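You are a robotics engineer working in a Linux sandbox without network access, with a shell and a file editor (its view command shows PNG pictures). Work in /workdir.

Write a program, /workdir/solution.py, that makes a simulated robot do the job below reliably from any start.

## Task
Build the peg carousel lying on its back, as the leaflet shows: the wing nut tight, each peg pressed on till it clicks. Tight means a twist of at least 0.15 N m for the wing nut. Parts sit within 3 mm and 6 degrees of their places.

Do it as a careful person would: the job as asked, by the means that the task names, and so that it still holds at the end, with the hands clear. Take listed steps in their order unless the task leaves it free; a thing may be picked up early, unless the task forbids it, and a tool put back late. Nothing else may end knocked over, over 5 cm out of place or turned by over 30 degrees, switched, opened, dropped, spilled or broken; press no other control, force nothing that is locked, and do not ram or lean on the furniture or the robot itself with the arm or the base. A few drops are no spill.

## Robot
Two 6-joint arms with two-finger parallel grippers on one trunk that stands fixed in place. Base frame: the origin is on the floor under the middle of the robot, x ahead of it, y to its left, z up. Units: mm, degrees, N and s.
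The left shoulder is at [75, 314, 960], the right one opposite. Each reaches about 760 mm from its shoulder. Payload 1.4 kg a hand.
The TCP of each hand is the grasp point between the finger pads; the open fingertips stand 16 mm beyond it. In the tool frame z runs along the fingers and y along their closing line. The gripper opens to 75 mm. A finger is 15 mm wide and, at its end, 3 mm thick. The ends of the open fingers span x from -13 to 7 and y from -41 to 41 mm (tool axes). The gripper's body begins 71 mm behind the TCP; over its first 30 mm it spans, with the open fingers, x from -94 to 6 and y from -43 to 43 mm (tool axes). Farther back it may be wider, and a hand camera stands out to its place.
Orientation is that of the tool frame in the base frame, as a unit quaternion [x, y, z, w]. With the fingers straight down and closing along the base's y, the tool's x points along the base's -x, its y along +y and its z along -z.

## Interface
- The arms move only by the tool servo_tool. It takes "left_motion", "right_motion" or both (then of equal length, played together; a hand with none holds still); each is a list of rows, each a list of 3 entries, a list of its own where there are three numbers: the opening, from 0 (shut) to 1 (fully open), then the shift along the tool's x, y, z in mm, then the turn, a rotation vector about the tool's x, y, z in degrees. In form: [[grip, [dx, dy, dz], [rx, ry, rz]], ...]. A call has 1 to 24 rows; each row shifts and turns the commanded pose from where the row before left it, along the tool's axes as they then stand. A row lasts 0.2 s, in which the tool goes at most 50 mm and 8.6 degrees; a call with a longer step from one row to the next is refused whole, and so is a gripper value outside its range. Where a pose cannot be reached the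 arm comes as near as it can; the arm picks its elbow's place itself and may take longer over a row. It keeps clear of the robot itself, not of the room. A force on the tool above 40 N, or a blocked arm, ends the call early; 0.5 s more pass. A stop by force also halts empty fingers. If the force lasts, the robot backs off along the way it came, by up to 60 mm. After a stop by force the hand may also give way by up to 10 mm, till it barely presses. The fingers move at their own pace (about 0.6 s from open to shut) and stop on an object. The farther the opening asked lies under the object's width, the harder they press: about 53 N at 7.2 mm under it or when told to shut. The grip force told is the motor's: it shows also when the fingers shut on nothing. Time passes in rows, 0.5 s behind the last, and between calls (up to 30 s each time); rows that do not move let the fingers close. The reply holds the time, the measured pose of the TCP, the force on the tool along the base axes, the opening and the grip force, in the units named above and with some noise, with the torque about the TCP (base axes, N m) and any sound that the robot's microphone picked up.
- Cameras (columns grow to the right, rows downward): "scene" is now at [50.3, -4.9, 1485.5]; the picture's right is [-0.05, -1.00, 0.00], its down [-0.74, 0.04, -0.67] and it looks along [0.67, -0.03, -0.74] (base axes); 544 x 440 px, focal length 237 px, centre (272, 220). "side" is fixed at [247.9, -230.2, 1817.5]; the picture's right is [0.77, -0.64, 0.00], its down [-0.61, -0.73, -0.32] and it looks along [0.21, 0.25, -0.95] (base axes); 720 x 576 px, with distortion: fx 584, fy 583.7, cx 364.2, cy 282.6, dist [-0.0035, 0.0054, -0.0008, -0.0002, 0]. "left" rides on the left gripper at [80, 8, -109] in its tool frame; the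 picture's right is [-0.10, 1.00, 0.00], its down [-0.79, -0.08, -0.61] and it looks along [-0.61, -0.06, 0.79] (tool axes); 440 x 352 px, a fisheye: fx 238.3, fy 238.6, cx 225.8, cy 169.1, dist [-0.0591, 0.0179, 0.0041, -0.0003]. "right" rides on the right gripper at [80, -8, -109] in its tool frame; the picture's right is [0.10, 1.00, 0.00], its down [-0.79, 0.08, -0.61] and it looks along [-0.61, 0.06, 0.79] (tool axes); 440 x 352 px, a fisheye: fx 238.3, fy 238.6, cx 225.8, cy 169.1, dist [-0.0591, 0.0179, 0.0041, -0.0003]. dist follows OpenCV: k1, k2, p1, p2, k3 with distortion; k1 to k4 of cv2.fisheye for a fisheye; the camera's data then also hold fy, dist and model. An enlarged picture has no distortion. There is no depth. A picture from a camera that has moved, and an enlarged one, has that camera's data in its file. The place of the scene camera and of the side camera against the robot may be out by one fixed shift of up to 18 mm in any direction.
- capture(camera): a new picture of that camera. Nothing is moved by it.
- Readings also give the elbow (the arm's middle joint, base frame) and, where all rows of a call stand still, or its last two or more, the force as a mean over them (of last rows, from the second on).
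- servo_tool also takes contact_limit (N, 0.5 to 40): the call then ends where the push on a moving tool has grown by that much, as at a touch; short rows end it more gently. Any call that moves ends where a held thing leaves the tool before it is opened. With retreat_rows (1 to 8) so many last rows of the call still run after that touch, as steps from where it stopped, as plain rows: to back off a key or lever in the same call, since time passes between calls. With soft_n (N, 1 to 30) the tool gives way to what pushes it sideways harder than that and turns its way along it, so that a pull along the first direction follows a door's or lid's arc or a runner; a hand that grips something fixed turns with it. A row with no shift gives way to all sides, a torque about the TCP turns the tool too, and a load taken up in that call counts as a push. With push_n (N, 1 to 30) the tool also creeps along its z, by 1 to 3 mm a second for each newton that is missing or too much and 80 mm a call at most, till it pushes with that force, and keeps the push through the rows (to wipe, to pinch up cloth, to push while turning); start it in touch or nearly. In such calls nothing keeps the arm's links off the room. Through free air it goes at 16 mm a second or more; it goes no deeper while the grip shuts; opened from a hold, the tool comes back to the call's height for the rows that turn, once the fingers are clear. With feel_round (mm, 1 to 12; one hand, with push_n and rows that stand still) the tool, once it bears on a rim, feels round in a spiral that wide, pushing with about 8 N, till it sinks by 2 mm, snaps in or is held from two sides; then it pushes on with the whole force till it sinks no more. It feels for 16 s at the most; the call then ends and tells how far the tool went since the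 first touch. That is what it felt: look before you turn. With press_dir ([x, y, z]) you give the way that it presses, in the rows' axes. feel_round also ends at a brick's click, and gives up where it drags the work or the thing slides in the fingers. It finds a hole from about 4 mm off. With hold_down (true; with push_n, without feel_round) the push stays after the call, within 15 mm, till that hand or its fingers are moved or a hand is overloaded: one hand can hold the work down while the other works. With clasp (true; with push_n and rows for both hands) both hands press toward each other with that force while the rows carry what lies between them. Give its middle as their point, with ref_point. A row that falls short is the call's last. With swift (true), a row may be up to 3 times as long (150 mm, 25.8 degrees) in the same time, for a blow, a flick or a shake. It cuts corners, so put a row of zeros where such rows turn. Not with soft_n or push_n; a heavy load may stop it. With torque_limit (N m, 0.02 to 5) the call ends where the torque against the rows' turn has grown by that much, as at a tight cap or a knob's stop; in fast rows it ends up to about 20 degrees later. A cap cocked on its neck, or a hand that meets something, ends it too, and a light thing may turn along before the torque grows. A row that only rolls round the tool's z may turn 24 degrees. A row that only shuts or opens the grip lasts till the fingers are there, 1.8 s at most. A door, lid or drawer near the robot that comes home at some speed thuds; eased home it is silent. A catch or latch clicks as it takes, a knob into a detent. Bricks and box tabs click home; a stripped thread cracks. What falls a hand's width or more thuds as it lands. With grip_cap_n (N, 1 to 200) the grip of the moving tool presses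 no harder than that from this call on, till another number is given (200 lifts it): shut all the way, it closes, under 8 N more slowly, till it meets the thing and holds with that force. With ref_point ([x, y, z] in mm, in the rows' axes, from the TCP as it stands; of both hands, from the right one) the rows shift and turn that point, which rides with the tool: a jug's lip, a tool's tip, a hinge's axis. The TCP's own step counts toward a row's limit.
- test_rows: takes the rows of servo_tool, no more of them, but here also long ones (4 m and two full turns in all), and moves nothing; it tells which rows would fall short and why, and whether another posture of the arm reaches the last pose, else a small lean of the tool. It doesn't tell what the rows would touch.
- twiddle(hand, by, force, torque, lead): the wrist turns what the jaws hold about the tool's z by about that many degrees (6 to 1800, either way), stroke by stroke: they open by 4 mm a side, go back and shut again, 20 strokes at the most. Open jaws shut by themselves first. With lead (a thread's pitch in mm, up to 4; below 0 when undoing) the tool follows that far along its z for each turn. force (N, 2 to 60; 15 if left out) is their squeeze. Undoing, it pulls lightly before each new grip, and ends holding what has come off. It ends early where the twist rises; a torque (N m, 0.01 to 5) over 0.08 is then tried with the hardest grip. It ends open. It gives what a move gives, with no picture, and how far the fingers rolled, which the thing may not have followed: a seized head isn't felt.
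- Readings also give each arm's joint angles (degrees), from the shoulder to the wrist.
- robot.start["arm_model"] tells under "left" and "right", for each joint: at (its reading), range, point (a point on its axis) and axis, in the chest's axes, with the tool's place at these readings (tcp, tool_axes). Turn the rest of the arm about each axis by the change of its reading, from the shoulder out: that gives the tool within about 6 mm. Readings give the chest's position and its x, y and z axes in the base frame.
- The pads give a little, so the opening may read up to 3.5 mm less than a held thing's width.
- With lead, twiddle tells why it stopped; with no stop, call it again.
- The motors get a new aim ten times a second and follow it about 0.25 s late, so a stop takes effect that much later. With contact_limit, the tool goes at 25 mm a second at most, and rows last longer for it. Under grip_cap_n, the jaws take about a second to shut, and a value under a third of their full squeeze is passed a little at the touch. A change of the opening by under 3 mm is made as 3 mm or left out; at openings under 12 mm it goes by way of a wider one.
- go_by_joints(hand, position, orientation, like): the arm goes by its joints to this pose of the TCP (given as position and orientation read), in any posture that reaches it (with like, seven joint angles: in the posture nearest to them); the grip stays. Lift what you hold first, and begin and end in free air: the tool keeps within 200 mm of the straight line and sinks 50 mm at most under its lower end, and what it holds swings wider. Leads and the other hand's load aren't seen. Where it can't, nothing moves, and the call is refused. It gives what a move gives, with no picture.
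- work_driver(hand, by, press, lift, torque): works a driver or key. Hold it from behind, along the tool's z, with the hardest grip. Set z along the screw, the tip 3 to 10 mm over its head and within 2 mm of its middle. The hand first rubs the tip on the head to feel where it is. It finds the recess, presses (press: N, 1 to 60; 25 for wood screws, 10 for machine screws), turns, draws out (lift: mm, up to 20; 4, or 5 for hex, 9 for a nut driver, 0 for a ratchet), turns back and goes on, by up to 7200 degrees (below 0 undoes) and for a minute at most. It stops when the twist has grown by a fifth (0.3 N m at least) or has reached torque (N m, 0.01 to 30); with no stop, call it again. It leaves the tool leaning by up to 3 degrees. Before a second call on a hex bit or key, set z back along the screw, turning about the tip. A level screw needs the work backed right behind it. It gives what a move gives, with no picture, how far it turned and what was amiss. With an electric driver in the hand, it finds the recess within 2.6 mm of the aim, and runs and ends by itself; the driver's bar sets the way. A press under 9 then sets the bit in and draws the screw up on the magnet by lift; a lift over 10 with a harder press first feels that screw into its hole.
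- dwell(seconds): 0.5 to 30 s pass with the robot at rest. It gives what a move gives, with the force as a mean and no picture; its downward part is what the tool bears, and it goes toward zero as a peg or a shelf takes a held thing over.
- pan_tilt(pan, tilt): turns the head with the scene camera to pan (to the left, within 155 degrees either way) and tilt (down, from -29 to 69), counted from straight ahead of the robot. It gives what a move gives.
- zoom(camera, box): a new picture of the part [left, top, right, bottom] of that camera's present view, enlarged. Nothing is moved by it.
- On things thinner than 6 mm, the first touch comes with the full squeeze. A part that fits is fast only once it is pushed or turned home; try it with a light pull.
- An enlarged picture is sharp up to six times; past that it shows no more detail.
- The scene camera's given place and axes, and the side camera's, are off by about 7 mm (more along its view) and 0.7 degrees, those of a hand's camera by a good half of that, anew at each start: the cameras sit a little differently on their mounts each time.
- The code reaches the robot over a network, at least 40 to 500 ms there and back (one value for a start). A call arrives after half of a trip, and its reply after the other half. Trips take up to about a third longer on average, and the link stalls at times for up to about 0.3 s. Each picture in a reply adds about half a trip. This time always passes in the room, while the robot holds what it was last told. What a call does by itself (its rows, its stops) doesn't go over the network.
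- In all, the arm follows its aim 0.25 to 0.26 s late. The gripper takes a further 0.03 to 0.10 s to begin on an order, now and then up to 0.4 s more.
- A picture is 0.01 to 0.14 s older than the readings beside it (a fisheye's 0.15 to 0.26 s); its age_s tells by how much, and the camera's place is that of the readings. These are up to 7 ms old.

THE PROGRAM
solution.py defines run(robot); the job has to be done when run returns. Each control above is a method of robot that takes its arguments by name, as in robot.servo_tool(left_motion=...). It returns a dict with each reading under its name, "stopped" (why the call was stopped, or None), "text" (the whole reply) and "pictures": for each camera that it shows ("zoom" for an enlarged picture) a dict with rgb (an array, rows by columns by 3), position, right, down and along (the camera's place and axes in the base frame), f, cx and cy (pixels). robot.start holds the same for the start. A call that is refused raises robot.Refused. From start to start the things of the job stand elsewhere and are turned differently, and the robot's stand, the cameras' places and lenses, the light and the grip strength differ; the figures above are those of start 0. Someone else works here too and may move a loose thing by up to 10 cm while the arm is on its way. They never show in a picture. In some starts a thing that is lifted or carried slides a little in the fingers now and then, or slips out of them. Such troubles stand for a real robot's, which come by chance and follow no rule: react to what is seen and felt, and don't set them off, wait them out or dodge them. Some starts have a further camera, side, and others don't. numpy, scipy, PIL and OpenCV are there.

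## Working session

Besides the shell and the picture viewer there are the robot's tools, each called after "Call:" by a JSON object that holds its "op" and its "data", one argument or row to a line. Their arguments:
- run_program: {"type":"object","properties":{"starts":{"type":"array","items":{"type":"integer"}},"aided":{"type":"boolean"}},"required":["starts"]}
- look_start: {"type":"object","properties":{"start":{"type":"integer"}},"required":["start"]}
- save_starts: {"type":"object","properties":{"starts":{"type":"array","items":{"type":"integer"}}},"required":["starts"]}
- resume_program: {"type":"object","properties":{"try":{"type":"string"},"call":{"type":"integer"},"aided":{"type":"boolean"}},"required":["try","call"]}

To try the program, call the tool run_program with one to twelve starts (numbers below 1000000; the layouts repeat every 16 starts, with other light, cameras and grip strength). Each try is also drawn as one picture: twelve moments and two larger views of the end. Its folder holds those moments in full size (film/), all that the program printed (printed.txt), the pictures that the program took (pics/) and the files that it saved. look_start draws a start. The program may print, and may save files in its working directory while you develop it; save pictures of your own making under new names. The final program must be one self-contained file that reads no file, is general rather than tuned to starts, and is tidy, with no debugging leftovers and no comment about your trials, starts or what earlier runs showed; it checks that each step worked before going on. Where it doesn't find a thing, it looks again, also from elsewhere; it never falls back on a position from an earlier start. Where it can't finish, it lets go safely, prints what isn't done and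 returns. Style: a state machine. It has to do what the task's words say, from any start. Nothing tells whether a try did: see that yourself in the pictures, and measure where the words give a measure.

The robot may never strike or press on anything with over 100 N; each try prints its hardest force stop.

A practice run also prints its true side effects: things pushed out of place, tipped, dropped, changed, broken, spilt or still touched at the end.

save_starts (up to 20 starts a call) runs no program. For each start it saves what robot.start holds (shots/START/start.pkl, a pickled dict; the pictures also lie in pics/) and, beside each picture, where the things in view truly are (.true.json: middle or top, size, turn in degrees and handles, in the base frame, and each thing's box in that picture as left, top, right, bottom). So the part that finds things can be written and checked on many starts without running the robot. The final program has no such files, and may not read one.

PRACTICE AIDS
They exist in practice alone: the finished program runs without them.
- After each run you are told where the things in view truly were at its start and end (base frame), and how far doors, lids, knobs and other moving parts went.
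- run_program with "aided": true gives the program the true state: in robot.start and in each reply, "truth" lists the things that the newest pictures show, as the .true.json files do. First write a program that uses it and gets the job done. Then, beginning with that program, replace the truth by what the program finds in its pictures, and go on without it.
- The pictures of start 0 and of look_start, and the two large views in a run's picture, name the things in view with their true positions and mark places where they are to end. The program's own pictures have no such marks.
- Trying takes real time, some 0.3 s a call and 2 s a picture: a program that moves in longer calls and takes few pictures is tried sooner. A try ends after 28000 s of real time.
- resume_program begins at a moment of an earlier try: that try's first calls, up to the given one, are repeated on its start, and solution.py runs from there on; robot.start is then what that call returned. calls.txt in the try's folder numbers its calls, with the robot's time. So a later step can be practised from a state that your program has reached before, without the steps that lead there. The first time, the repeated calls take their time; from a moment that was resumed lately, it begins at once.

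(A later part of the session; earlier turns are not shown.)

View /workdir/v/a.png

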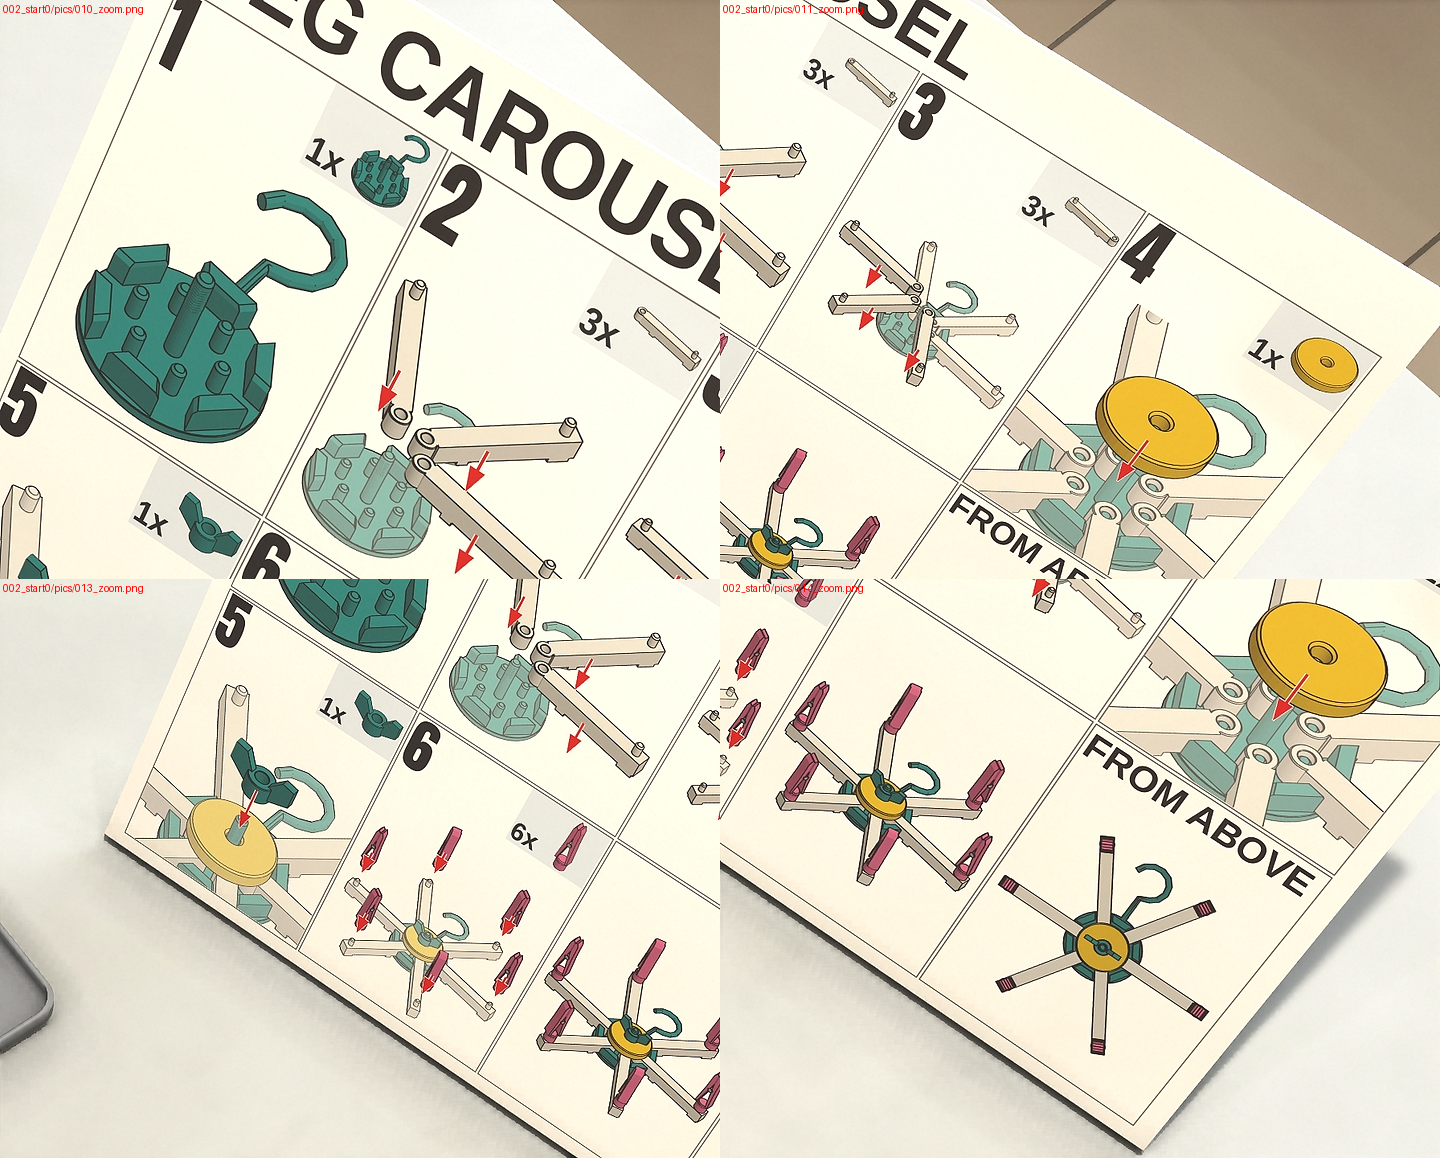

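View /workdir/v/b.png

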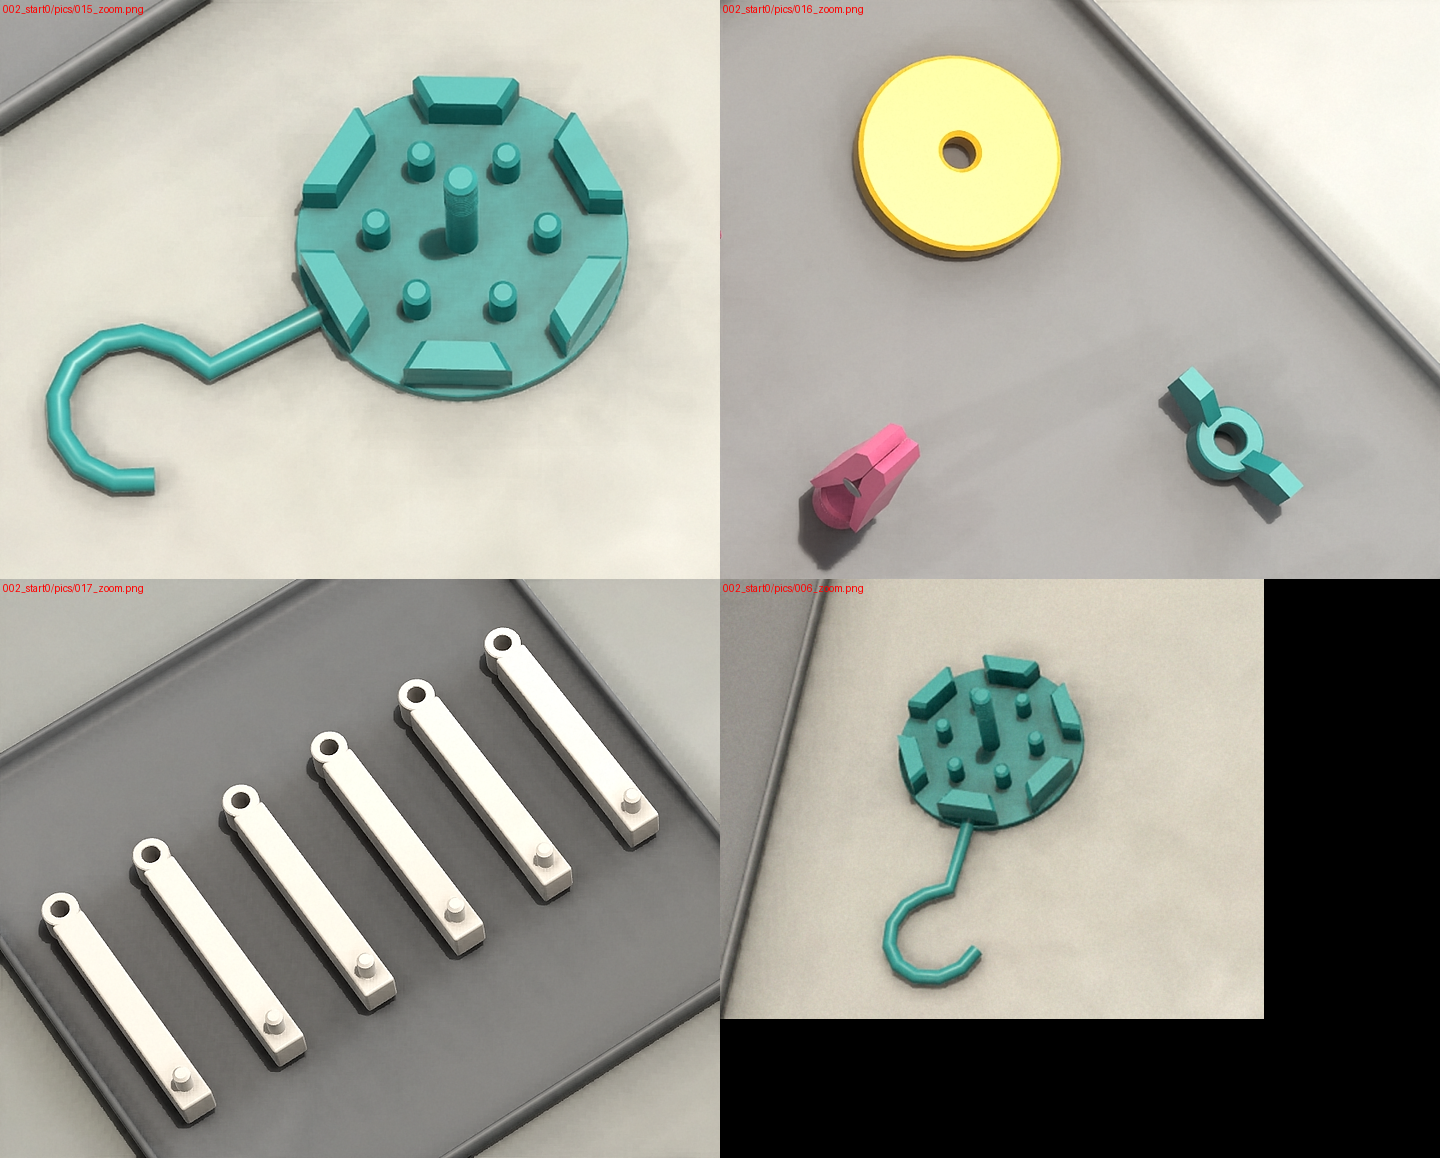

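View /workdir/v/c.png

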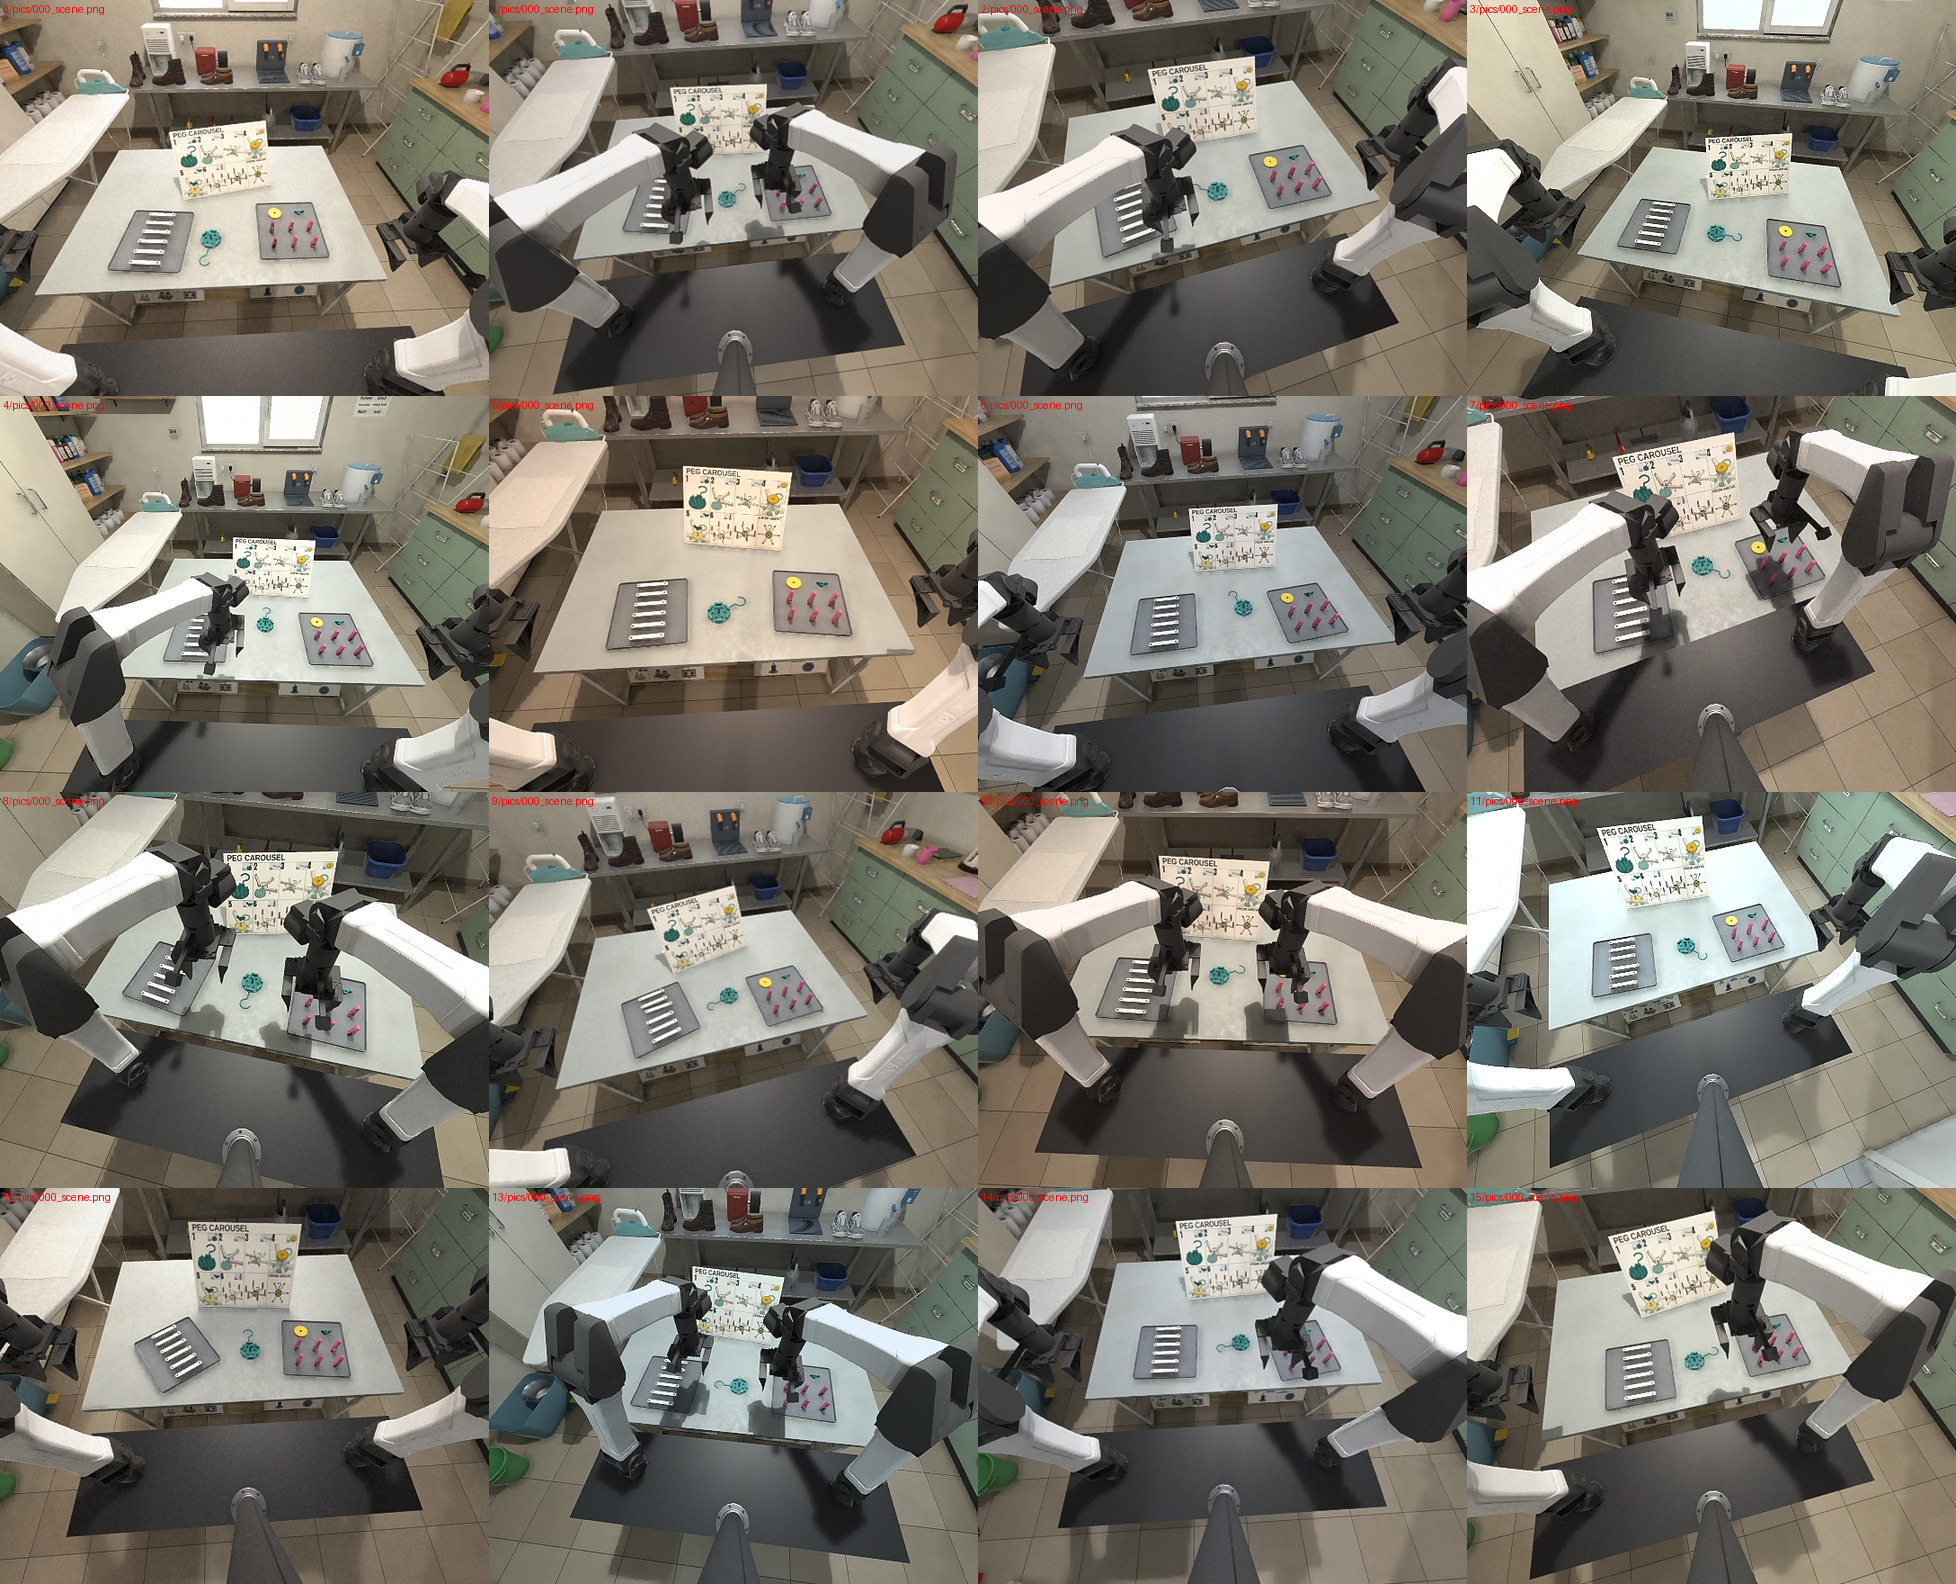

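```bash
cd /workdir; cat > tools/tab.py <<'EOF'
import pickle,json,glob,numpy as np
for s in range(16):
    st=pickle.load(open(f'shots/{s}/start.pkl','rb'))
    th={}
    for f in glob.glob(f'shots/{s}/pics/*.true.json'):
        for t in json.load(open(f))['things']:
            th[(t['name'],tuple(t['centre']))]=t
    print('==',s,list(st['pictures']),'head',st['head pan, tilt'],'L',st['left_position'],st['left_orientation'],'R',st['right_position'],st['right_orientation'])
    p=st['pictures']['scene']; print('  scene',p['position'],p['f'],p['rgb'].shape, 'chest',st['chest position'],[ (round(st['pictures'][h]['f']),st['pictures'][h]['rgb'].shape,st['pictures'][h].get('model')) for h in ('left','right')])
    if 'side' in st['pictures']: p=st['pictures']['side']; print('  side',p['position'],p['f'],p['along'])
    for n in ['carousel hub','carousel arm','locking disc','wing nut','swivel peg','arm tray']:
        print('  ',n,[(tuple(int(v) for v in t['centre']),int(t['yaw'])) for k,t in sorted(th.items()) if k[0]==n], set(tuple(t['size']) for k,t in th.items() if k[0]==n))
    print('  ',set(k[0] for k in th))
EOF
python3 tools/tab.py
```

```text
== 0 ['scene', 'right', 'left', 'side'] head [-2.9, 48.0] L [291.2, 559.3, 957.5] [-0.005, 1.0, 0.006, 0.0] R [281.9, -431.1, 955.8] [0.004, 1.0, -0.002, -0.007]
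  scene [  50.3   -4.9 1485.5] 236.8 (440, 544, 3) chest [-0.0, -0.1, 959.9] [(238, (352, 440, 3), 'fisheye'), (238, (352, 440, 3), 'fisheye')]
  side [ 247.9 -230.2 1817.5] 584.0 [ 0.2065  0.2478 -0.9465]
   carousel hub [((474, 116, 761), 79)] {(82.0, 156.0, 45.0)}
   carousel arm [((414, 337, 758), -95), ((457, 333, 758), -95), ((500, 330, 758), -95), ((543, 326, 758), -95), ((586, 323, 758), -95), ((629, 319, 758), -95)] {(112.0, 14.0, 28.0)}
   locking disc [((623, -160, 749), -91)] {(56.0, 53.0, 10.0)}
   wing nut [((622, -265, 755), -91)] {(42.0, 17.0, 22.0)}
   swivel peg [((462, -283, 781), -91), ((462, -208, 781), -91), ((463, -133, 781), -91), ((532, -284, 781), -91), ((532, -209, 781), -91), ((533, -134, 781), -91)] {(18.0, 15.0, 74.0)}
   arm tray [((522, 328, 746), -95)] {(260.0, 270.0, 13.0)}
   {'arm tray', 'carousel arm', 'swivel peg', 'wing nut', 'carousel hub', 'locking disc'}
== 1 ['scene', 'right', 'left', 'side'] head [-6.6, 59.1] L [260.4, 79.1, 989.2] [0.005, 1.0, -0.004, 0.0] R [297.4, -150.6, 980.1] [-0.003, 1.0, 0.007, -0.001]
  scene [  34.6   -9.3 1468.2] 213.8 (440, 544, 3) chest [0.1, -0.2, 959.9] [(238, (352, 440, 3), 'fisheye'), (238, (352, 440, 3), 'fisheye')]
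  side [ 523.6 -300.8 1713.7] 560.9 [-0.1247  0.253  -0.9594]
   carousel hub [((491, -51, 761), -141)] {(82.0, 156.0, 45.0)}
   carousel arm [((372, 279, 758), -100), ((414, 272, 758), -100), ((456, 264, 758), -100), ((499, 257, 758), -100), ((541, 250, 758), -100), ((583, 243, 758), -100)] {(112.0, 14.0, 28.0)}
   locking disc [((550, -270, 749), -90)] {(56.0, 53.0, 10.0)}
   wing nut [((550, -375, 755), -90)] {(42.0, 17.0, 22.0)}
   swivel peg [((390, -395, 781), -90), ((390, -320, 781), -90), ((390, -245, 781), -90), ((460, -395, 781), -90), ((460, -320, 781), -90), ((460, -245, 781), -90)] {(18.0, 15.0, 74.0)}
   arm tray [] set()
   {'carousel arm', 'peg tray', 'swivel peg', 'wing nut', 'carousel hub', 'locking disc'}
== 2 ['scene', 'right', 'left', 'side'] head [-15.6, 60.0] L [270.6, 39.7, 960.0] [0.004, 1.0, -0.001, 0.006] R [223.0, -506.1, 1010.2] [0.005, 1.0, -0.003, -0.004]
  scene [  30.9  -21.4 1466.9] 243.6 (440, 544, 3) chest [0.0, -0.1, 960.0] [(238, (352, 440, 3), 'fisheye'), (238, (352, 440, 3), 'fisheye')]
  side [ 318.9   83.9 1772.5] 530.2 [ 0.0618 -0.1842 -0.9809]
   carousel hub [((490, -85, 761), -25)] {(82.0, 156.0, 45.0)}
   carousel arm [((366, 189, 758), -82), ((409, 195, 758), -82), ((451, 201, 758), -82), ((494, 207, 758), -82), ((536, 213, 758), -82), ((579, 219, 758), -82)] {(112.0, 14.0, 28.0)}
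   locking disc [((553, -370, 749), -91)] {(56.0, 53.0, 10.0)}
   wing nut [((550, -474, 755), -91)] {(42.0, 17.0, 22.0)}
   swivel peg [((390, -490, 781), -91), ((392, -415, 781), -91), ((394, -340, 781), -91), ((460, -492, 781), -91), ((462, -417, 781), -91), ((464, -342, 781), -91)] {(18.0, 15.0, 74.0)}
   arm tray [((472, 204, 746), -82)] {(260.0, 270.0, 13.0)}
   {'arm tray', 'carousel arm', 'swivel peg', 'wing nut', 'carousel hub', 'locking disc'}
== 3 ['scene', 'right', 'left', 'side'] head [10.5, 47.0] L [243.0, 482.5, 1017.2] [-0.003, 1.0, 0.005, 0.004] R [277.8, -437.5, 956.1] [0.003, 1.0, -0.002, -0.005]
  scene [  49.8   17.8 1487. ] 218.4 (440, 544, 3) chest [0.1, -0.1, 960.0] [(238, (352, 440, 3), 'fisheye'), (238, (352, 440, 3), 'fisheye')]
  side [ 476.2  -91.4 1877.3] 477.6 [ 0.0275  0.1047 -0.9941]
   carousel hub [((525, 50, 761), 180)] {(82.0, 156.0, 45.0)}
   carousel arm [((417, 357, 758), -88), ((460, 358, 758), -88), ((503, 360, 758), -88), ((546, 362, 758), -88), ((589, 364, 758), -88), ((632, 365, 758), -88)] {(112.0, 14.0, 28.0)}
   locking disc [((588, -211, 749), -89)] {(56.0, 53.0, 10.0)}
   wing nut [((590, -316, 755), -89)] {(42.0, 17.0, 22.0)}
   swivel peg [((427, -189, 781), -89), ((429, -264, 781), -89), ((430, -339, 781), -89), ((497, -188, 781), -89), ((499, -263, 781), -89), ((500, -338, 781), -89)] {(18.0, 15.0, 74.0)}
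   arm tray [] set()
   {'carousel arm', 'peg tray', 'swivel peg', 'wing nut', 'carousel hub', 'locking disc'}
== 4 ['scene', 'right', 'left', 'side'] head [1.2, 44.8] L [322.7, 94.0, 957.8] [0.001, 1.0, 0.004, 0.004] R [240.9, -489.1, 1024.7] [0.005, 1.0, -0.006, -0.002]
  scene [  54.     2.2 1490.8] 209.5 (440, 544, 3) chest [-0.1, -0.2, 959.8] [(238, (352, 440, 3), 'fisheye'), (238, (352, 440, 3), 'fisheye')]
  side [ 368.5  178.2 1763. ] 557.4 [ 0.082  -0.2461 -0.9658]
   carousel hub [((621, -77, 761), -98)] {(82.0, 156.0, 45.0)}
   carousel arm [((417, 230, 758), -90), ((460, 230, 758), -90), ((503, 230, 758), -90), ((546, 230, 758), -90), ((589, 230, 758), -90), ((632, 230, 758), -90)] {(112.0, 14.0, 28.0)}
   locking disc [((600, -320, 749), -90)] {(56.0, 53.0, 10.0)}
   wing nut [((600, -425, 755), -90)] {(42.0, 17.0, 22.0)}
   swivel peg [((440, -445, 781), -90), ((440, -370, 781), -90), ((440, -295, 781), -90), ((510, -445, 781), -90), ((510, -370, 781), -90), ((510, -295, 781), -90)] {(18.0, 15.0, 74.0)}
   arm tray [((525, 230, 746), -90)] {(260.0, 270.0, 13.0)}
   {'arm tray', 'carousel arm', 'swivel peg', 'wing nut', 'carousel hub', 'locking disc'}
== 5 ['scene', 'right', 'left', 'side'] head [-3.5, 53.2] L [267.4, 452.8, 991.1] [-0.003, 1.0, -0.005, -0.009] R [315.8, -531.2, 959.7] [0.004, 1.0, -0.007, 0.001]
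  scene [  43.3   -5.5 1476.9] 271.8 (440, 544, 3) chest [-0.0, 0.1, 959.9] [(238, (352, 440, 3), 'fisheye'), (238, (352, 440, 3), 'fisheye')]
  side [ 210.2   81.7 2213.6] 773.4 [ 0.165  -0.1267 -0.9781]
   carousel hub [((524, -21, 761), -149)] {(82.0, 156.0, 45.0)}
   carousel arm [((418, 246, 758), -87), ((460, 248, 758), -87), ((503, 250, 758), -87), ((546, 252, 758), -87), ((589, 254, 758), -87), ((632, 256, 758), -87)] {(112.0, 14.0, 28.0)}
   locking disc [((620, -278, 749), -97)] {(56.0, 53.0, 10.0)}
   wing nut [((607, -382, 755), -97)] {(42.0, 17.0, 22.0)}
   swivel peg [((446, -381, 781), -97), ((455, -307, 781), -97), ((465, -233, 781), -97), ((515, -390, 781), -97), ((525, -316, 781), -97), ((534, -242, 781), -97)] {(18.0, 15.0, 74.0)}
   arm tray [] set()
   {'carousel arm', 'peg tray', 'swivel peg', 'wing nut', 'carousel hub', 'locking disc'}
== 6 ['scene', 'right', 'left', 'side'] head [-6.8, 51.4] L [291.0, 412.2, 955.6] [-0.005, 1.0, 0.003, -0.011] R [218.5, -503.1, 1015.2] [0.004, 1.0, -0.002, 0.001]
  scene [  45.3  -10.9 1479.8] 220.8 (440, 544, 3) chest [0.0, -0.0, 959.9] [(238, (352, 440, 3), 'fisheye'), (238, (352, 440, 3), 'fisheye')]
  side [ 167.3  101.1 1816.4] 510.7 [ 0.218  -0.1796 -0.9593]
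   carousel hub [((584, -132, 761), -67)] {(82.0, 156.0, 45.0)}
   carousel arm [((415, 192, 758), -89), ((458, 193, 758), -89), ((501, 193, 758), -89), ((544, 194, 758), -89), ((587, 194, 758), -89), ((630, 195, 758), -89)] {(112.0, 14.0, 28.0)}
   locking disc [((576, -353, 749), -85)] {(56.0, 53.0, 10.0)}
   wing nut [((585, -457, 755), -85)] {(42.0, 17.0, 22.0)}
   swivel peg [((414, -342, 781), -85), ((421, -417, 781), -85), ((427, -491, 781), -85), ((484, -336, 781), -85), ((491, -410, 781), -85), ((497, -485, 781), -85)] {(18.0, 15.0, 74.0)}
   arm tray [((523, 194, 746), -89)] {(260.0, 270.0, 13.0)}
   {'arm tray', 'carousel arm', 'swivel peg', 'wing nut', 'carousel hub', 'locking disc'}
== 7 ['scene', 'right', 'left', 'side'] head [-20.7, 64.6] L [271.6, 25.2, 959.6] [0.006, 1.0, -0.002, 0.004] R [314.7, -336.5, 958.2] [-0.008, 1.0, -0.001, 0.002]
  scene [  21.8  -25.6 1460.8] 244.3 (440, 544, 3) chest [0.2, 0.0, 960.0] [(238, (352, 440, 3), 'fisheye'), (238, (352, 440, 3), 'fisheye')]
  side [ 565.1 -474.4 2034.6] 745.4 [-0.2231  0.2507 -0.942 ]
   carousel hub [((427, -163, 761), 138)] {(82.0, 156.0, 45.0)}
   carousel arm [((271, 167, 758), -97), ((314, 162, 758), -97), ((357, 157, 758), -97), ((400, 152, 758), -97), ((442, 146, 758), -97), ((485, 141, 758), -97)] {(112.0, 14.0, 28.0)}
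   locking disc [((450, -370, 749), -90)] {(56.0, 53.0, 10.0)}
   wing nut [((450, -475, 755), -90)] {(42.0, 17.0, 22.0)}
   swivel peg [((290, -495, 781), -90), ((290, -420, 781), -90), ((290, -345, 781), -90), ((360, -495, 781), -90), ((360, -420, 781), -90), ((360, -345, 781), -90)] {(18.0, 15.0, 74.0)}
   arm tray [] set()
   {'carousel arm', 'peg tray', 'swivel peg', 'wing nut', 'carousel hub', 'locking disc'}
== 8 ['scene', 'right', 'left', 'side'] head [11.8, 61.4] L [290.9, 162.6, 1021.7] [0.001, 1.0, -0.006, -0.002] R [264.4, -73.4, 987.8] [-0.006, 1.0, 0.0, 0.005]
  scene [  29.8   15.9 1465. ] 246.7 (440, 544, 3) chest [0.1, -0.0, 960.2] [(238, (352, 440, 3), 'fisheye'), (238, (352, 440, 3), 'fisheye')]
  side [ 594.7  258.  1801.4] 646.0 [-0.1781 -0.204  -0.9626]
   carousel hub [((422, 72, 761), 85)] {(82.0, 156.0, 45.0)}
   carousel arm [((318, 397, 758), -98), ((361, 391, 758), -98), ((403, 385, 758), -98), ((446, 378, 758), -98), ((488, 372, 758), -98), ((531, 366, 758), -98)] {(112.0, 14.0, 28.0)}
   locking disc [((493, -170, 749), -93)] {(56.0, 53.0, 10.0)}
   wing nut [((489, -275, 755), -93)] {(42.0, 17.0, 22.0)}
   swivel peg [((328, -288, 781), -93), ((331, -213, 781), -93), ((335, -138, 781), -93), ((398, -291, 781), -93), ((401, -216, 781), -93), ((405, -141, 781), -93)] {(18.0, 15.0, 74.0)}
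   arm tray [] set()
   {'carousel arm', 'peg tray', 'swivel peg', 'wing nut', 'carousel hub', 'locking disc'}
== 9 ['scene', 'right', 'left', 'side'] head [-13.7, 52.7] L [285.0, 422.7, 955.4] [-0.003, 1.0, 0.001, -0.01] R [283.0, -566.5, 959.5] [0.004, 1.0, -0.005, 0.003]
  scene [  41.7  -21.3 1477.7] 221.3 (440, 544, 3) chest [-0.1, -0.1, 959.9] [(238, (352, 440, 3), 'fisheye'), (238, (352, 440, 3), 'fisheye')]
  side [ 324.1 -142.3 1878.3] 602.5 [ 0.1334  0.1579 -0.9784]
   carousel hub [((543, -87, 761), 22)] {(82.0, 156.0, 45.0)}
   carousel arm [((424, 153, 758), -75), ((465, 165, 758), -75), ((507, 176, 758), -75), ((558, 179, 758), -79), ((590, 199, 758), -75), ((631, 211, 758), -75)] {(112.0, 14.0, 28.0)}
   locking disc [((586, -301, 749), -86)] {(56.0, 53.0, 10.0)}
   wing nut [((594, -405, 755), -86)] {(42.0, 17.0, 22.0)}
   swivel peg [((424, -288, 781), -86), ((430, -363, 781), -86), ((436, -438, 781), -86), ((494, -283, 781), -86), ((500, -357, 781), -86), ((506, -432, 781), -86)] {(18.0, 15.0, 74.0)}
   arm tray [] set()
   {'carousel arm', 'peg tray', 'swivel peg', 'wing nut', 'carousel hub', 'locking disc'}
== 10 ['scene', 'right', 'left', 'side'] head [2.3, 60.3] L [306.1, 132.1, 958.1] [0.004, 1.0, -0.006, 0.0] R [306.6, -133.2, 958.9] [-0.004, 1.0, 0.002, 0.004]
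  scene [  33.2    3.2 1466.5] 232.2 (440, 544, 3) chest [0.1, 0.1, 960.0] [(238, (352, 440, 3), 'fisheye'), (238, (352, 440, 3), 'fisheye')]
  side [ 656.3   60.5 2090. ] 773.4 [-0.1758 -0.0154 -0.9843]
   carousel hub [((497, 2, 761), -159)] {(82.0, 156.0, 45.0)}
   carousel arm [((314, 347, 758), -92), ((357, 345, 758), -92), ((400, 343, 758), -92), ((443, 341, 758), -92), ((486, 340, 758), -92), ((529, 338, 758), -92)] {(112.0, 14.0, 28.0)}
   locking disc [((508, -220, 749), -93)] {(56.0, 53.0, 10.0)}
   wing nut [((502, -325, 755), -93)] {(42.0, 17.0, 22.0)}
   swivel peg [((341, -336, 781), -93), ((345, -261, 781), -93), ((349, -186, 781), -93), ((411, -340, 781), -93), ((415, -265, 781), -93), ((419, -190, 781), -93)] {(18.0, 15.0, 74.0)}
   arm tray [] set()
   {'carousel arm', 'peg tray', 'swivel peg', 'wing nut', 'carousel hub', 'locking disc'}
== 11 ['scene', 'right', 'left', 'side'] head [-17.7, 67.9] L [282.8, 432.8, 955.1] [-0.004, 1.0, -0.004, -0.009] R [237.7, -490.5, 956.9] [0.004, 1.0, 0.004, -0.007]
  scene [  17.8  -20.3 1456.8] 203.3 (440, 544, 3) chest [0.1, 0.1, 960.0] [(238, (352, 440, 3), 'fisheye'), (238, (352, 440, 3), 'fisheye')]
  side [ 245.8  -21.6 1845.7] 538.6 [ 0.2604 -0.0336 -0.9649]
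   carousel hub [((499, -86, 761), 128)] {(82.0, 156.0, 45.0)}
   carousel arm [((417, 227, 758), -96), ((460, 222, 758), -96), ((492, 205, 758), 82), ((546, 213, 758), -96), ((588, 208, 758), -96), ((631, 204, 758), -96)] {(112.0, 14.0, 28.0)}
   locking disc [((592, -306, 749), -90)] {(56.0, 53.0, 10.0)}
   wing nut [((593, -411, 755), -90)] {(42.0, 17.0, 22.0)}
   swivel peg [((432, -357, 781), -90), ((432, -282, 781), -90), ((433, -432, 781), -90), ((502, -356, 781), -90), ((502, -281, 781), -90), ((503, -431, 781), -90)] {(18.0, 15.0, 74.0)}
   arm tray [] set()
   {'carousel arm', 'peg tray', 'swivel peg', 'wing nut', 'carousel hub', 'locking disc'}
== 12 ['scene', 'right', 'left', 'side'] head [-3.5, 66.1] L [272.5, 451.9, 998.3] [-0.003, 1.0, 0.001, -0.005] R [255.9, -474.4, 990.8] [0.004, 1.0, -0.002, 0.001]
  scene [  23.8   -4.2 1459. ] 222.3 (440, 544, 3) chest [-0.1, 0.3, 960.1] [(238, (352, 440, 3), 'fisheye'), (238, (352, 440, 3), 'fisheye')]
  side [ 349.    -7.2 1847.1] 446.1 [ 0.062  -0.0543 -0.9966]
   carousel hub [((529, -46, 761), -88)] {(82.0, 156.0, 45.0)}
   carousel arm [((412, 195, 758), -58), ((448, 217, 758), -58), ((485, 240, 758), -58), ((522, 262, 758), -58), ((558, 285, 758), -58), ((595, 307, 758), -58)] {(112.0, 14.0, 28.0)}
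   locking disc [((573, -270, 749), -96)] {(56.0, 53.0, 10.0)}
   wing nut [((562, -374, 755), -96)] {(42.0, 17.0, 22.0)}
   swivel peg [((401, -377, 781), -96), ((409, -303, 781), -96), ((417, -228, 781), -96), ((471, -385, 781), -96), ((478, -310, 781), -96), ((486, -235, 781), -96)] {(18.0, 15.0, 74.0)}
   arm tray [] set()
   {'carousel arm', 'peg tray', 'swivel peg', 'wing nut', 'carousel hub', 'locking disc'}
== 13 ['scene', 'right', 'left', 'side'] head [5.3, 60.2] L [354.3, 172.9, 958.8] [0.004, 1.0, -0.005, 0.002] R [315.8, -102.8, 958.7] [-0.005, 1.0, 0.007, 0.0]
  scene [  33.2    7.3 1466.7] 203.1 (440, 544, 3) chest [-0.0, -0.1, 960.0] [(238, (352, 440, 3), 'fisheye'), (238, (352, 440, 3), 'fisheye')]
  side [ 620.5  192.5 1747.7] 489.7 [-0.2564 -0.1117 -0.9601]
   carousel hub [((436, 59, 761), 0)] {(82.0, 156.0, 45.0)}
   carousel arm [((316, 343, 758), -92), ((359, 341, 758), -92), ((402, 339, 758), -92), ((445, 338, 758), -92), ((488, 336, 758), -92), ((531, 334, 758), -92)] {(112.0, 14.0, 28.0)}
   locking disc [((524, -212, 749), -93)] {(56.0, 53.0, 10.0)}
   wing nut [((518, -317, 755), -93)] {(42.0, 17.0, 22.0)}
   swivel peg [((357, -327, 781), -93), ((361, -252, 781), -93), ((366, -177, 781), -93), ((427, -331, 781), -93), ((431, -256, 781), -93), ((436, -182, 781), -93)] {(18.0, 15.0, 74.0)}
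   arm tray [((424, 339, 746), -92)] {(260.0, 270.0, 13.0)}
   {'arm tray', 'carousel arm', 'swivel peg', 'wing nut', 'carousel hub', 'locking disc'}
== 14 ['scene', 'right', 'left', 'side'] head [-3.8, 66.7] L [286.4, 426.0, 988.2] [-0.004, 1.0, 0.002, -0.007] R [285.4, -171.7, 1009.3] [-0.003, 1.0, 0.006, 0.0]
  scene [  22.7   -4.5 1458.2] 217.9 (440, 544, 3) chest [-0.0, -0.0, 959.9] [(238, (352, 440, 3), 'fisheye'), (238, (352, 440, 3), 'fisheye')]
  side [ 351.2 -186.4 1827.5] 509.7 [ 0.1154  0.0518 -0.992 ]
   carousel hub [((542, -75, 761), 14)] {(82.0, 156.0, 45.0)}
   carousel arm [((422, 216, 758), -92), ((465, 215, 758), -92), ((508, 214, 758), -92), ((551, 212, 758), -92), ((594, 211, 758), -92), ((637, 210, 758), -92)] {(112.0, 14.0, 28.0)}
   locking disc [((569, -306, 749), -81)] {(56.0, 53.0, 10.0)}
   wing nut [((585, -409, 755), -81)] {(42.0, 17.0, 22.0)}
   swivel peg [((407, -305, 781), -81), ((419, -379, 781), -81), ((430, -453, 781), -81), ((476, -295, 781), -81), ((488, -369, 781), -81), ((499, -443, 781), -81)] {(18.0, 15.0, 74.0)}
   arm tray [] set()
   {'carousel arm', 'peg tray', 'swivel peg', 'wing nut', 'carousel hub', 'locking disc'}
== 15 ['scene', 'right', 'left', 'side'] head [-13.2, 65.3] L [288.3, 425.0, 955.8] [-0.004, 1.0, 0.001, -0.009] R [294.9, -157.7, 1018.6] [-0.003, 1.0, 0.005, 0.0]
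  scene [  23.4  -16.3 1459.9] 225.4 (440, 544, 3) chest [0.0, -0.2, 960.0] [(238, (352, 440, 3), 'fisheye'), (238, (352, 440, 3), 'fisheye')]
  side [ 225.2 -435.7 2128.8] 724.8 [ 0.1505  0.2371 -0.9598]
   carousel hub [((474, -80, 761), -160)] {(82.0, 156.0, 45.0)}
   carousel arm [((354, 178, 758), -92), ((397, 177, 758), -92), ((440, 176, 758), -92), ((483, 174, 758), -92), ((526, 173, 758), -92), ((569, 172, 758), -92)] {(112.0, 14.0, 28.0)}
   locking disc [((550, -320, 749), -90)] {(56.0, 53.0, 10.0)}
   wing nut [((550, -425, 755), -90)] {(42.0, 17.0, 22.0)}
   swivel peg [((390, -445, 781), -90), ((390, -370, 781), -90), ((390, -295, 781), -90), ((460, -445, 781), -90), ((460, -370, 781), -90), ((460, -295, 781), -90)] {(18.0, 15.0, 74.0)}
   arm tray [((462, 175, 746), -92)] {(260.0, 270.0, 13.0)}
   {'arm tray', 'carousel arm', 'swivel peg', 'wing nut', 'carousel hub', 'locking disc'}
```

```bash
cd /workdir; cat > solution.py <<'EOF'
import numpy as np, time, os, pickle
from scipy.spatial.transform import Rotation as Rot
def run(robot):
    print(os.getcwd(), os.listdir('.'), os.path.exists('/workdir/tools'), os.cpu_count())
    print([m for m in dir(robot) if not m.startswith('_')])
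    st=robot.start
    cmd={h:(np.array(st[h+'_position']),Rot.from_quat(st[h+'_orientation'])) for h in ('left','right')}
    def goto(h,p,R,g=1,hold=0,**kw):
        p0,R0=cmd[h]
        p=np.array(p,float)
        rv=(R0.inv()*R).as_rotvec(degrees=True)
        n=int(max(1,np.ceil(np.linalg.norm(p-p0)/40),np.ceil(np.linalg.norm(rv)/8)))
        rows=[]
        Rk=R0
        for k in range(n):
            rows.append([g,Rk.inv().apply((p-p0)/n).tolist(),(rv/n).tolist()])
            Rk=Rk*Rot.from_rotvec(rv/n,degrees=True)
        rows+=[[g,[0,0,0],[0,0,0]]]*hold
        t=time.time()
        r=robot.servo_tool(**{h+'_motion':rows},**kw)
        cmd[h]=(p,R)
        e=np.array(r[h+'_position'])-p
        er=(Rot.from_quat(r[h+'_orientation'])*R.inv()).as_rotvec(degrees=True)
        print(h,p,'err',e.round(1),er.round(2),'F',r[h+'_force'],'clock',r['clock'],'t',round(time.time()-t,2),list(r['pictures']),r['stopped'],r[h+'_joint angles'])
        return r
    D=Rot.from_quat([0,1,0,0])
    r=goto('left',[420,300,880],D)
    print(r['text'])
    for i in range(3): r=goto('left',[420,300,880],D)
    for i in range(8): r=goto('left',[420+i+1,300,880],D)
    for i in range(8): r=goto('left',[428-i-1,300,880],D)
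    for i in range(6): r=goto('left',[420,300+i+1,880],D)
    for i in range(6): r=goto('left',[420,306-i-1,880],D)
    for i in range(8): r=goto('left',[420,300,880-i-1],D)
    for i in range(8): r=goto('left',[420,300,872+i+1],D)
    t=time.time(); r=robot.capture(camera='left'); print(time.time()-t, r['text'])
    t=time.time(); r=robot.zoom(camera='left',box=[110,20,330,196]); print(time.time()-t, r['text'], {k:v for k,v in r["pictures"]["zoom"].items() if k!="rgb"})
    print(robot.test_rows(left_motion=[[1,[-200,0,120],[0,0,0]]])['text'])
EOF
```

```text
(no output)
```

Call:
{"op": "run_program", "data": {
  "starts": [0]
}}

```text
start 0: the program ran to its end; ended at 53 s after 51 calls; force stops 0; side effects: none; picture: runs/003_start0/film.png
truly, at the start (base frame, mm): carousel hub middle [474.0, 116.0, 761.0], turned 79.0 degrees; carousel arm middle [414.0, 337.0, 758.0], turned -95.0 degrees; carousel arm middle [457.0, 333.0, 758.0], turned -95.0 degrees; carousel arm middle [500.0, 330.0, 758.0], turned -95.0 degrees; carousel arm middle [543.0, 326.0, 758.0], turned -95.0 degrees; carousel arm middle [586.0, 323.0, 758.0], turned -95.0 degrees; carousel arm middle [629.0, 319.0, 758.0], turned -95.0 degrees; locking disc middle [623.0, -160.0, 749.0], turned -91.0 degrees; swivel peg middle [463.0, -133.0, 781.0], turned -91.0 degrees; swivel peg middle [462.0, -208.0, 781.0], turned -91.0 degrees; swivel peg middle [462.0, -283.0, 781.0], turned -91.0 degrees; swivel peg middle [533.0, -134.0, 781.0], turned -91.0 degrees; swivel peg middle [532.0, -209.0, 781.0], turned -91.0 degrees; swivel peg middle [532.0, -284.0, 781.0], turned -91.0 degrees; wing nut middle [622.0, -265.0, 755.0], turned -91.0 degrees; arm tray middle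 [522.0, 328.0, 746.0], turned -95.0 degrees
truly, at the end (base frame, mm): carousel hub middle [474.0, 116.0, 761.0], turned 79.0 degrees; carousel arm middle [414.0, 337.0, 758.0], turned -95.0 degrees; carousel arm middle [457.0, 333.0, 758.0], turned -95.0 degrees; carousel arm middle [500.0, 330.0, 758.0], turned -95.0 degrees; carousel arm middle [543.0, 326.0, 758.0], turned -95.0 degrees; carousel arm middle [586.0, 323.0, 758.0], turned -95.0 degrees; carousel arm middle [629.0, 319.0, 758.0], turned -95.0 degrees; locking disc middle [623.0, -160.0, 749.0], turned -91.0 degrees; swivel peg middle [463.0, -133.0, 781.0], turned -91.0 degrees; swivel peg middle [462.0, -208.0, 781.0], turned -91.0 degrees; swivel peg middle [462.0, -283.0, 781.0], turned -91.0 degrees; swivel peg middle [533.0, -134.0, 781.0], turned -91.0 degrees; swivel peg middle [532.0, -209.0, 781.0], turned -91.0 degrees; swivel peg middle [532.0, -284.0, 781.0], turned -91.0 degrees; wing nut middle [622.0, -265.0, 755.0], turned -91.0 degrees; arm tray middle [522.0, 328.0, 746.0], turned -95.0 degrees
]
left [420. 300. 876.] err [0.3 1.4 0.6] [-0.11  0.34 -0.11] F [4.5, 1.4, 0.2] clock 39.4 t 0.26 [] None [-0.3, 32.6, 0.0, 86.3, 61.5, 89.9, -0.3]
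left [420. 300. 875.] err [0.8 1.3 1.1] [-0.11  0.23 -0.11] F [3.6, -0.1, 1.7] clock 40.5 t 0.26 [] None [-0.2, 32.6, 0.0, 86.4, 61.2, 89.9, -0.3]
left [420. 300. 874.] err [1.3 1.5 1.7] [-0.11  0.   -0.11] F [3.3, 0.7, 1.5] clock 41.5 t 0.26 [] None [-0.2, 32.6, 0.0, 86.4, 61.0, 89.9, -0.3]
left [420. 300. 873.] err [0.8 1.4 1.3] [-0.11  0.   -0.11] F [3.5, 0.8, 1.6] clock 42.6 t 0.27 [] None [-0.2, 32.6, 0.0, 86.8, 60.7, 89.9, -0.3]
left [420. 300. 872.] err [1.1 1.4 2.2] [-0.11  0.   -0.11] F [2.2, 0.4, 0.6] clock 43.6 t 0.4 [] None [-0.2, 32.6, 0.0, 86.8, 60.6, 89.9, -0.3]
left [420. 300. 873.] err [1.  1.4 1.2] [-0.11  0.   -0.11] F [1.3, -0.1, 1.0] clock 44.7 t 0.28 [] None [-0.2, 32.6, 0.0, 86.8, 60.6, 89.9, -0.3]
left [420. 300. 874.] err [1.  1.2 0.2] [-0.11  0.   -0.11] F [1.9, 0.7, 1.5] clock 45.7 t 0.27 [] None [-0.2, 32.6, 0.0, 86.8, 60.6, 89.9, -0.3]
left [420. 300. 875.] err [ 0.9  1.2 -0.8] [-0.11  0.   -0.11] F [2.6, -0.1, -0.2] clock 46.7 t 0.26 [] None [-0.2, 32.6, 0.0, 86.8, 60.6, 89.9, -0.3]
left [420. 300. 876.] err [ 0.9  1.1 -1.8] [-0.11  0.   -0.11] F [1.2, 0.2, 0.0] clock 47.8 t 0.27 [] None [-0.2, 32.6, 0.0, 86.8, 60.7, 89.9, -0.3]
left [420. 300. 877.] err [ 0.8  1.1 -2.8] [-0.11  0.   -0.11] F [0.8, 0.0, -1.2] clock 48.8 t 0.42 [] None [-0.2, 32.6, 0.0, 86.8, 60.7, 89.9, -0.3]
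left [420. 300. 878.] err [ 0.6  1.  -3.7] [-0.11  0.11 -0.11] F [0.8, 0.1, -1.2] clock 49.9 t 0.29 [] None [-0.2, 32.6, 0.0, 86.8, 60.7, 89.9, -0.3]
left [420. 300. 879.] err [ 0.1  1.1 -4. ] [-0.11  0.34 -0.11] F [-2.0, 0.4, -1.8] clock 51.0 t 0.28 [] None [-0.2, 32.6, 0.0, 86.8, 61.0, 89.9, -0.3]
left [420. 300. 880.] err [-0.3  1.  -4.9] [-0.11  0.46 -0.11] F [-0.6, 0.2, -0.5] clock 52.0 t 0.28 [] None [-0.2, 32.6, 0.0, 86.7, 61.1, 89.9, -0.3]
0.608893871307373 taken
0.4937129020690918 1.51 times; it has an f, cx and cy of its own {'position': array([340.7, 308.7, 984.3]), 'right': array([ 0.1006,  0.995 , -0.0034]), 'down': array([ 0.7913, -0.0779,  0.6064]), 'along': array([ 0.603 , -0.0636, -0.7952]), 'f': 358.8, 'cx': 234.1, 'cy': 348.0, 'age_s': 0.242}
left hand would fall short: row 1 (row 1: the arm can't take that pose from this posture; short by 87.0 mm and 0.0 degrees; no clear posture reaches the last pose from here; it does with the tool turned by [0.0, -30.0, 0.0] degrees about the base axes)
```

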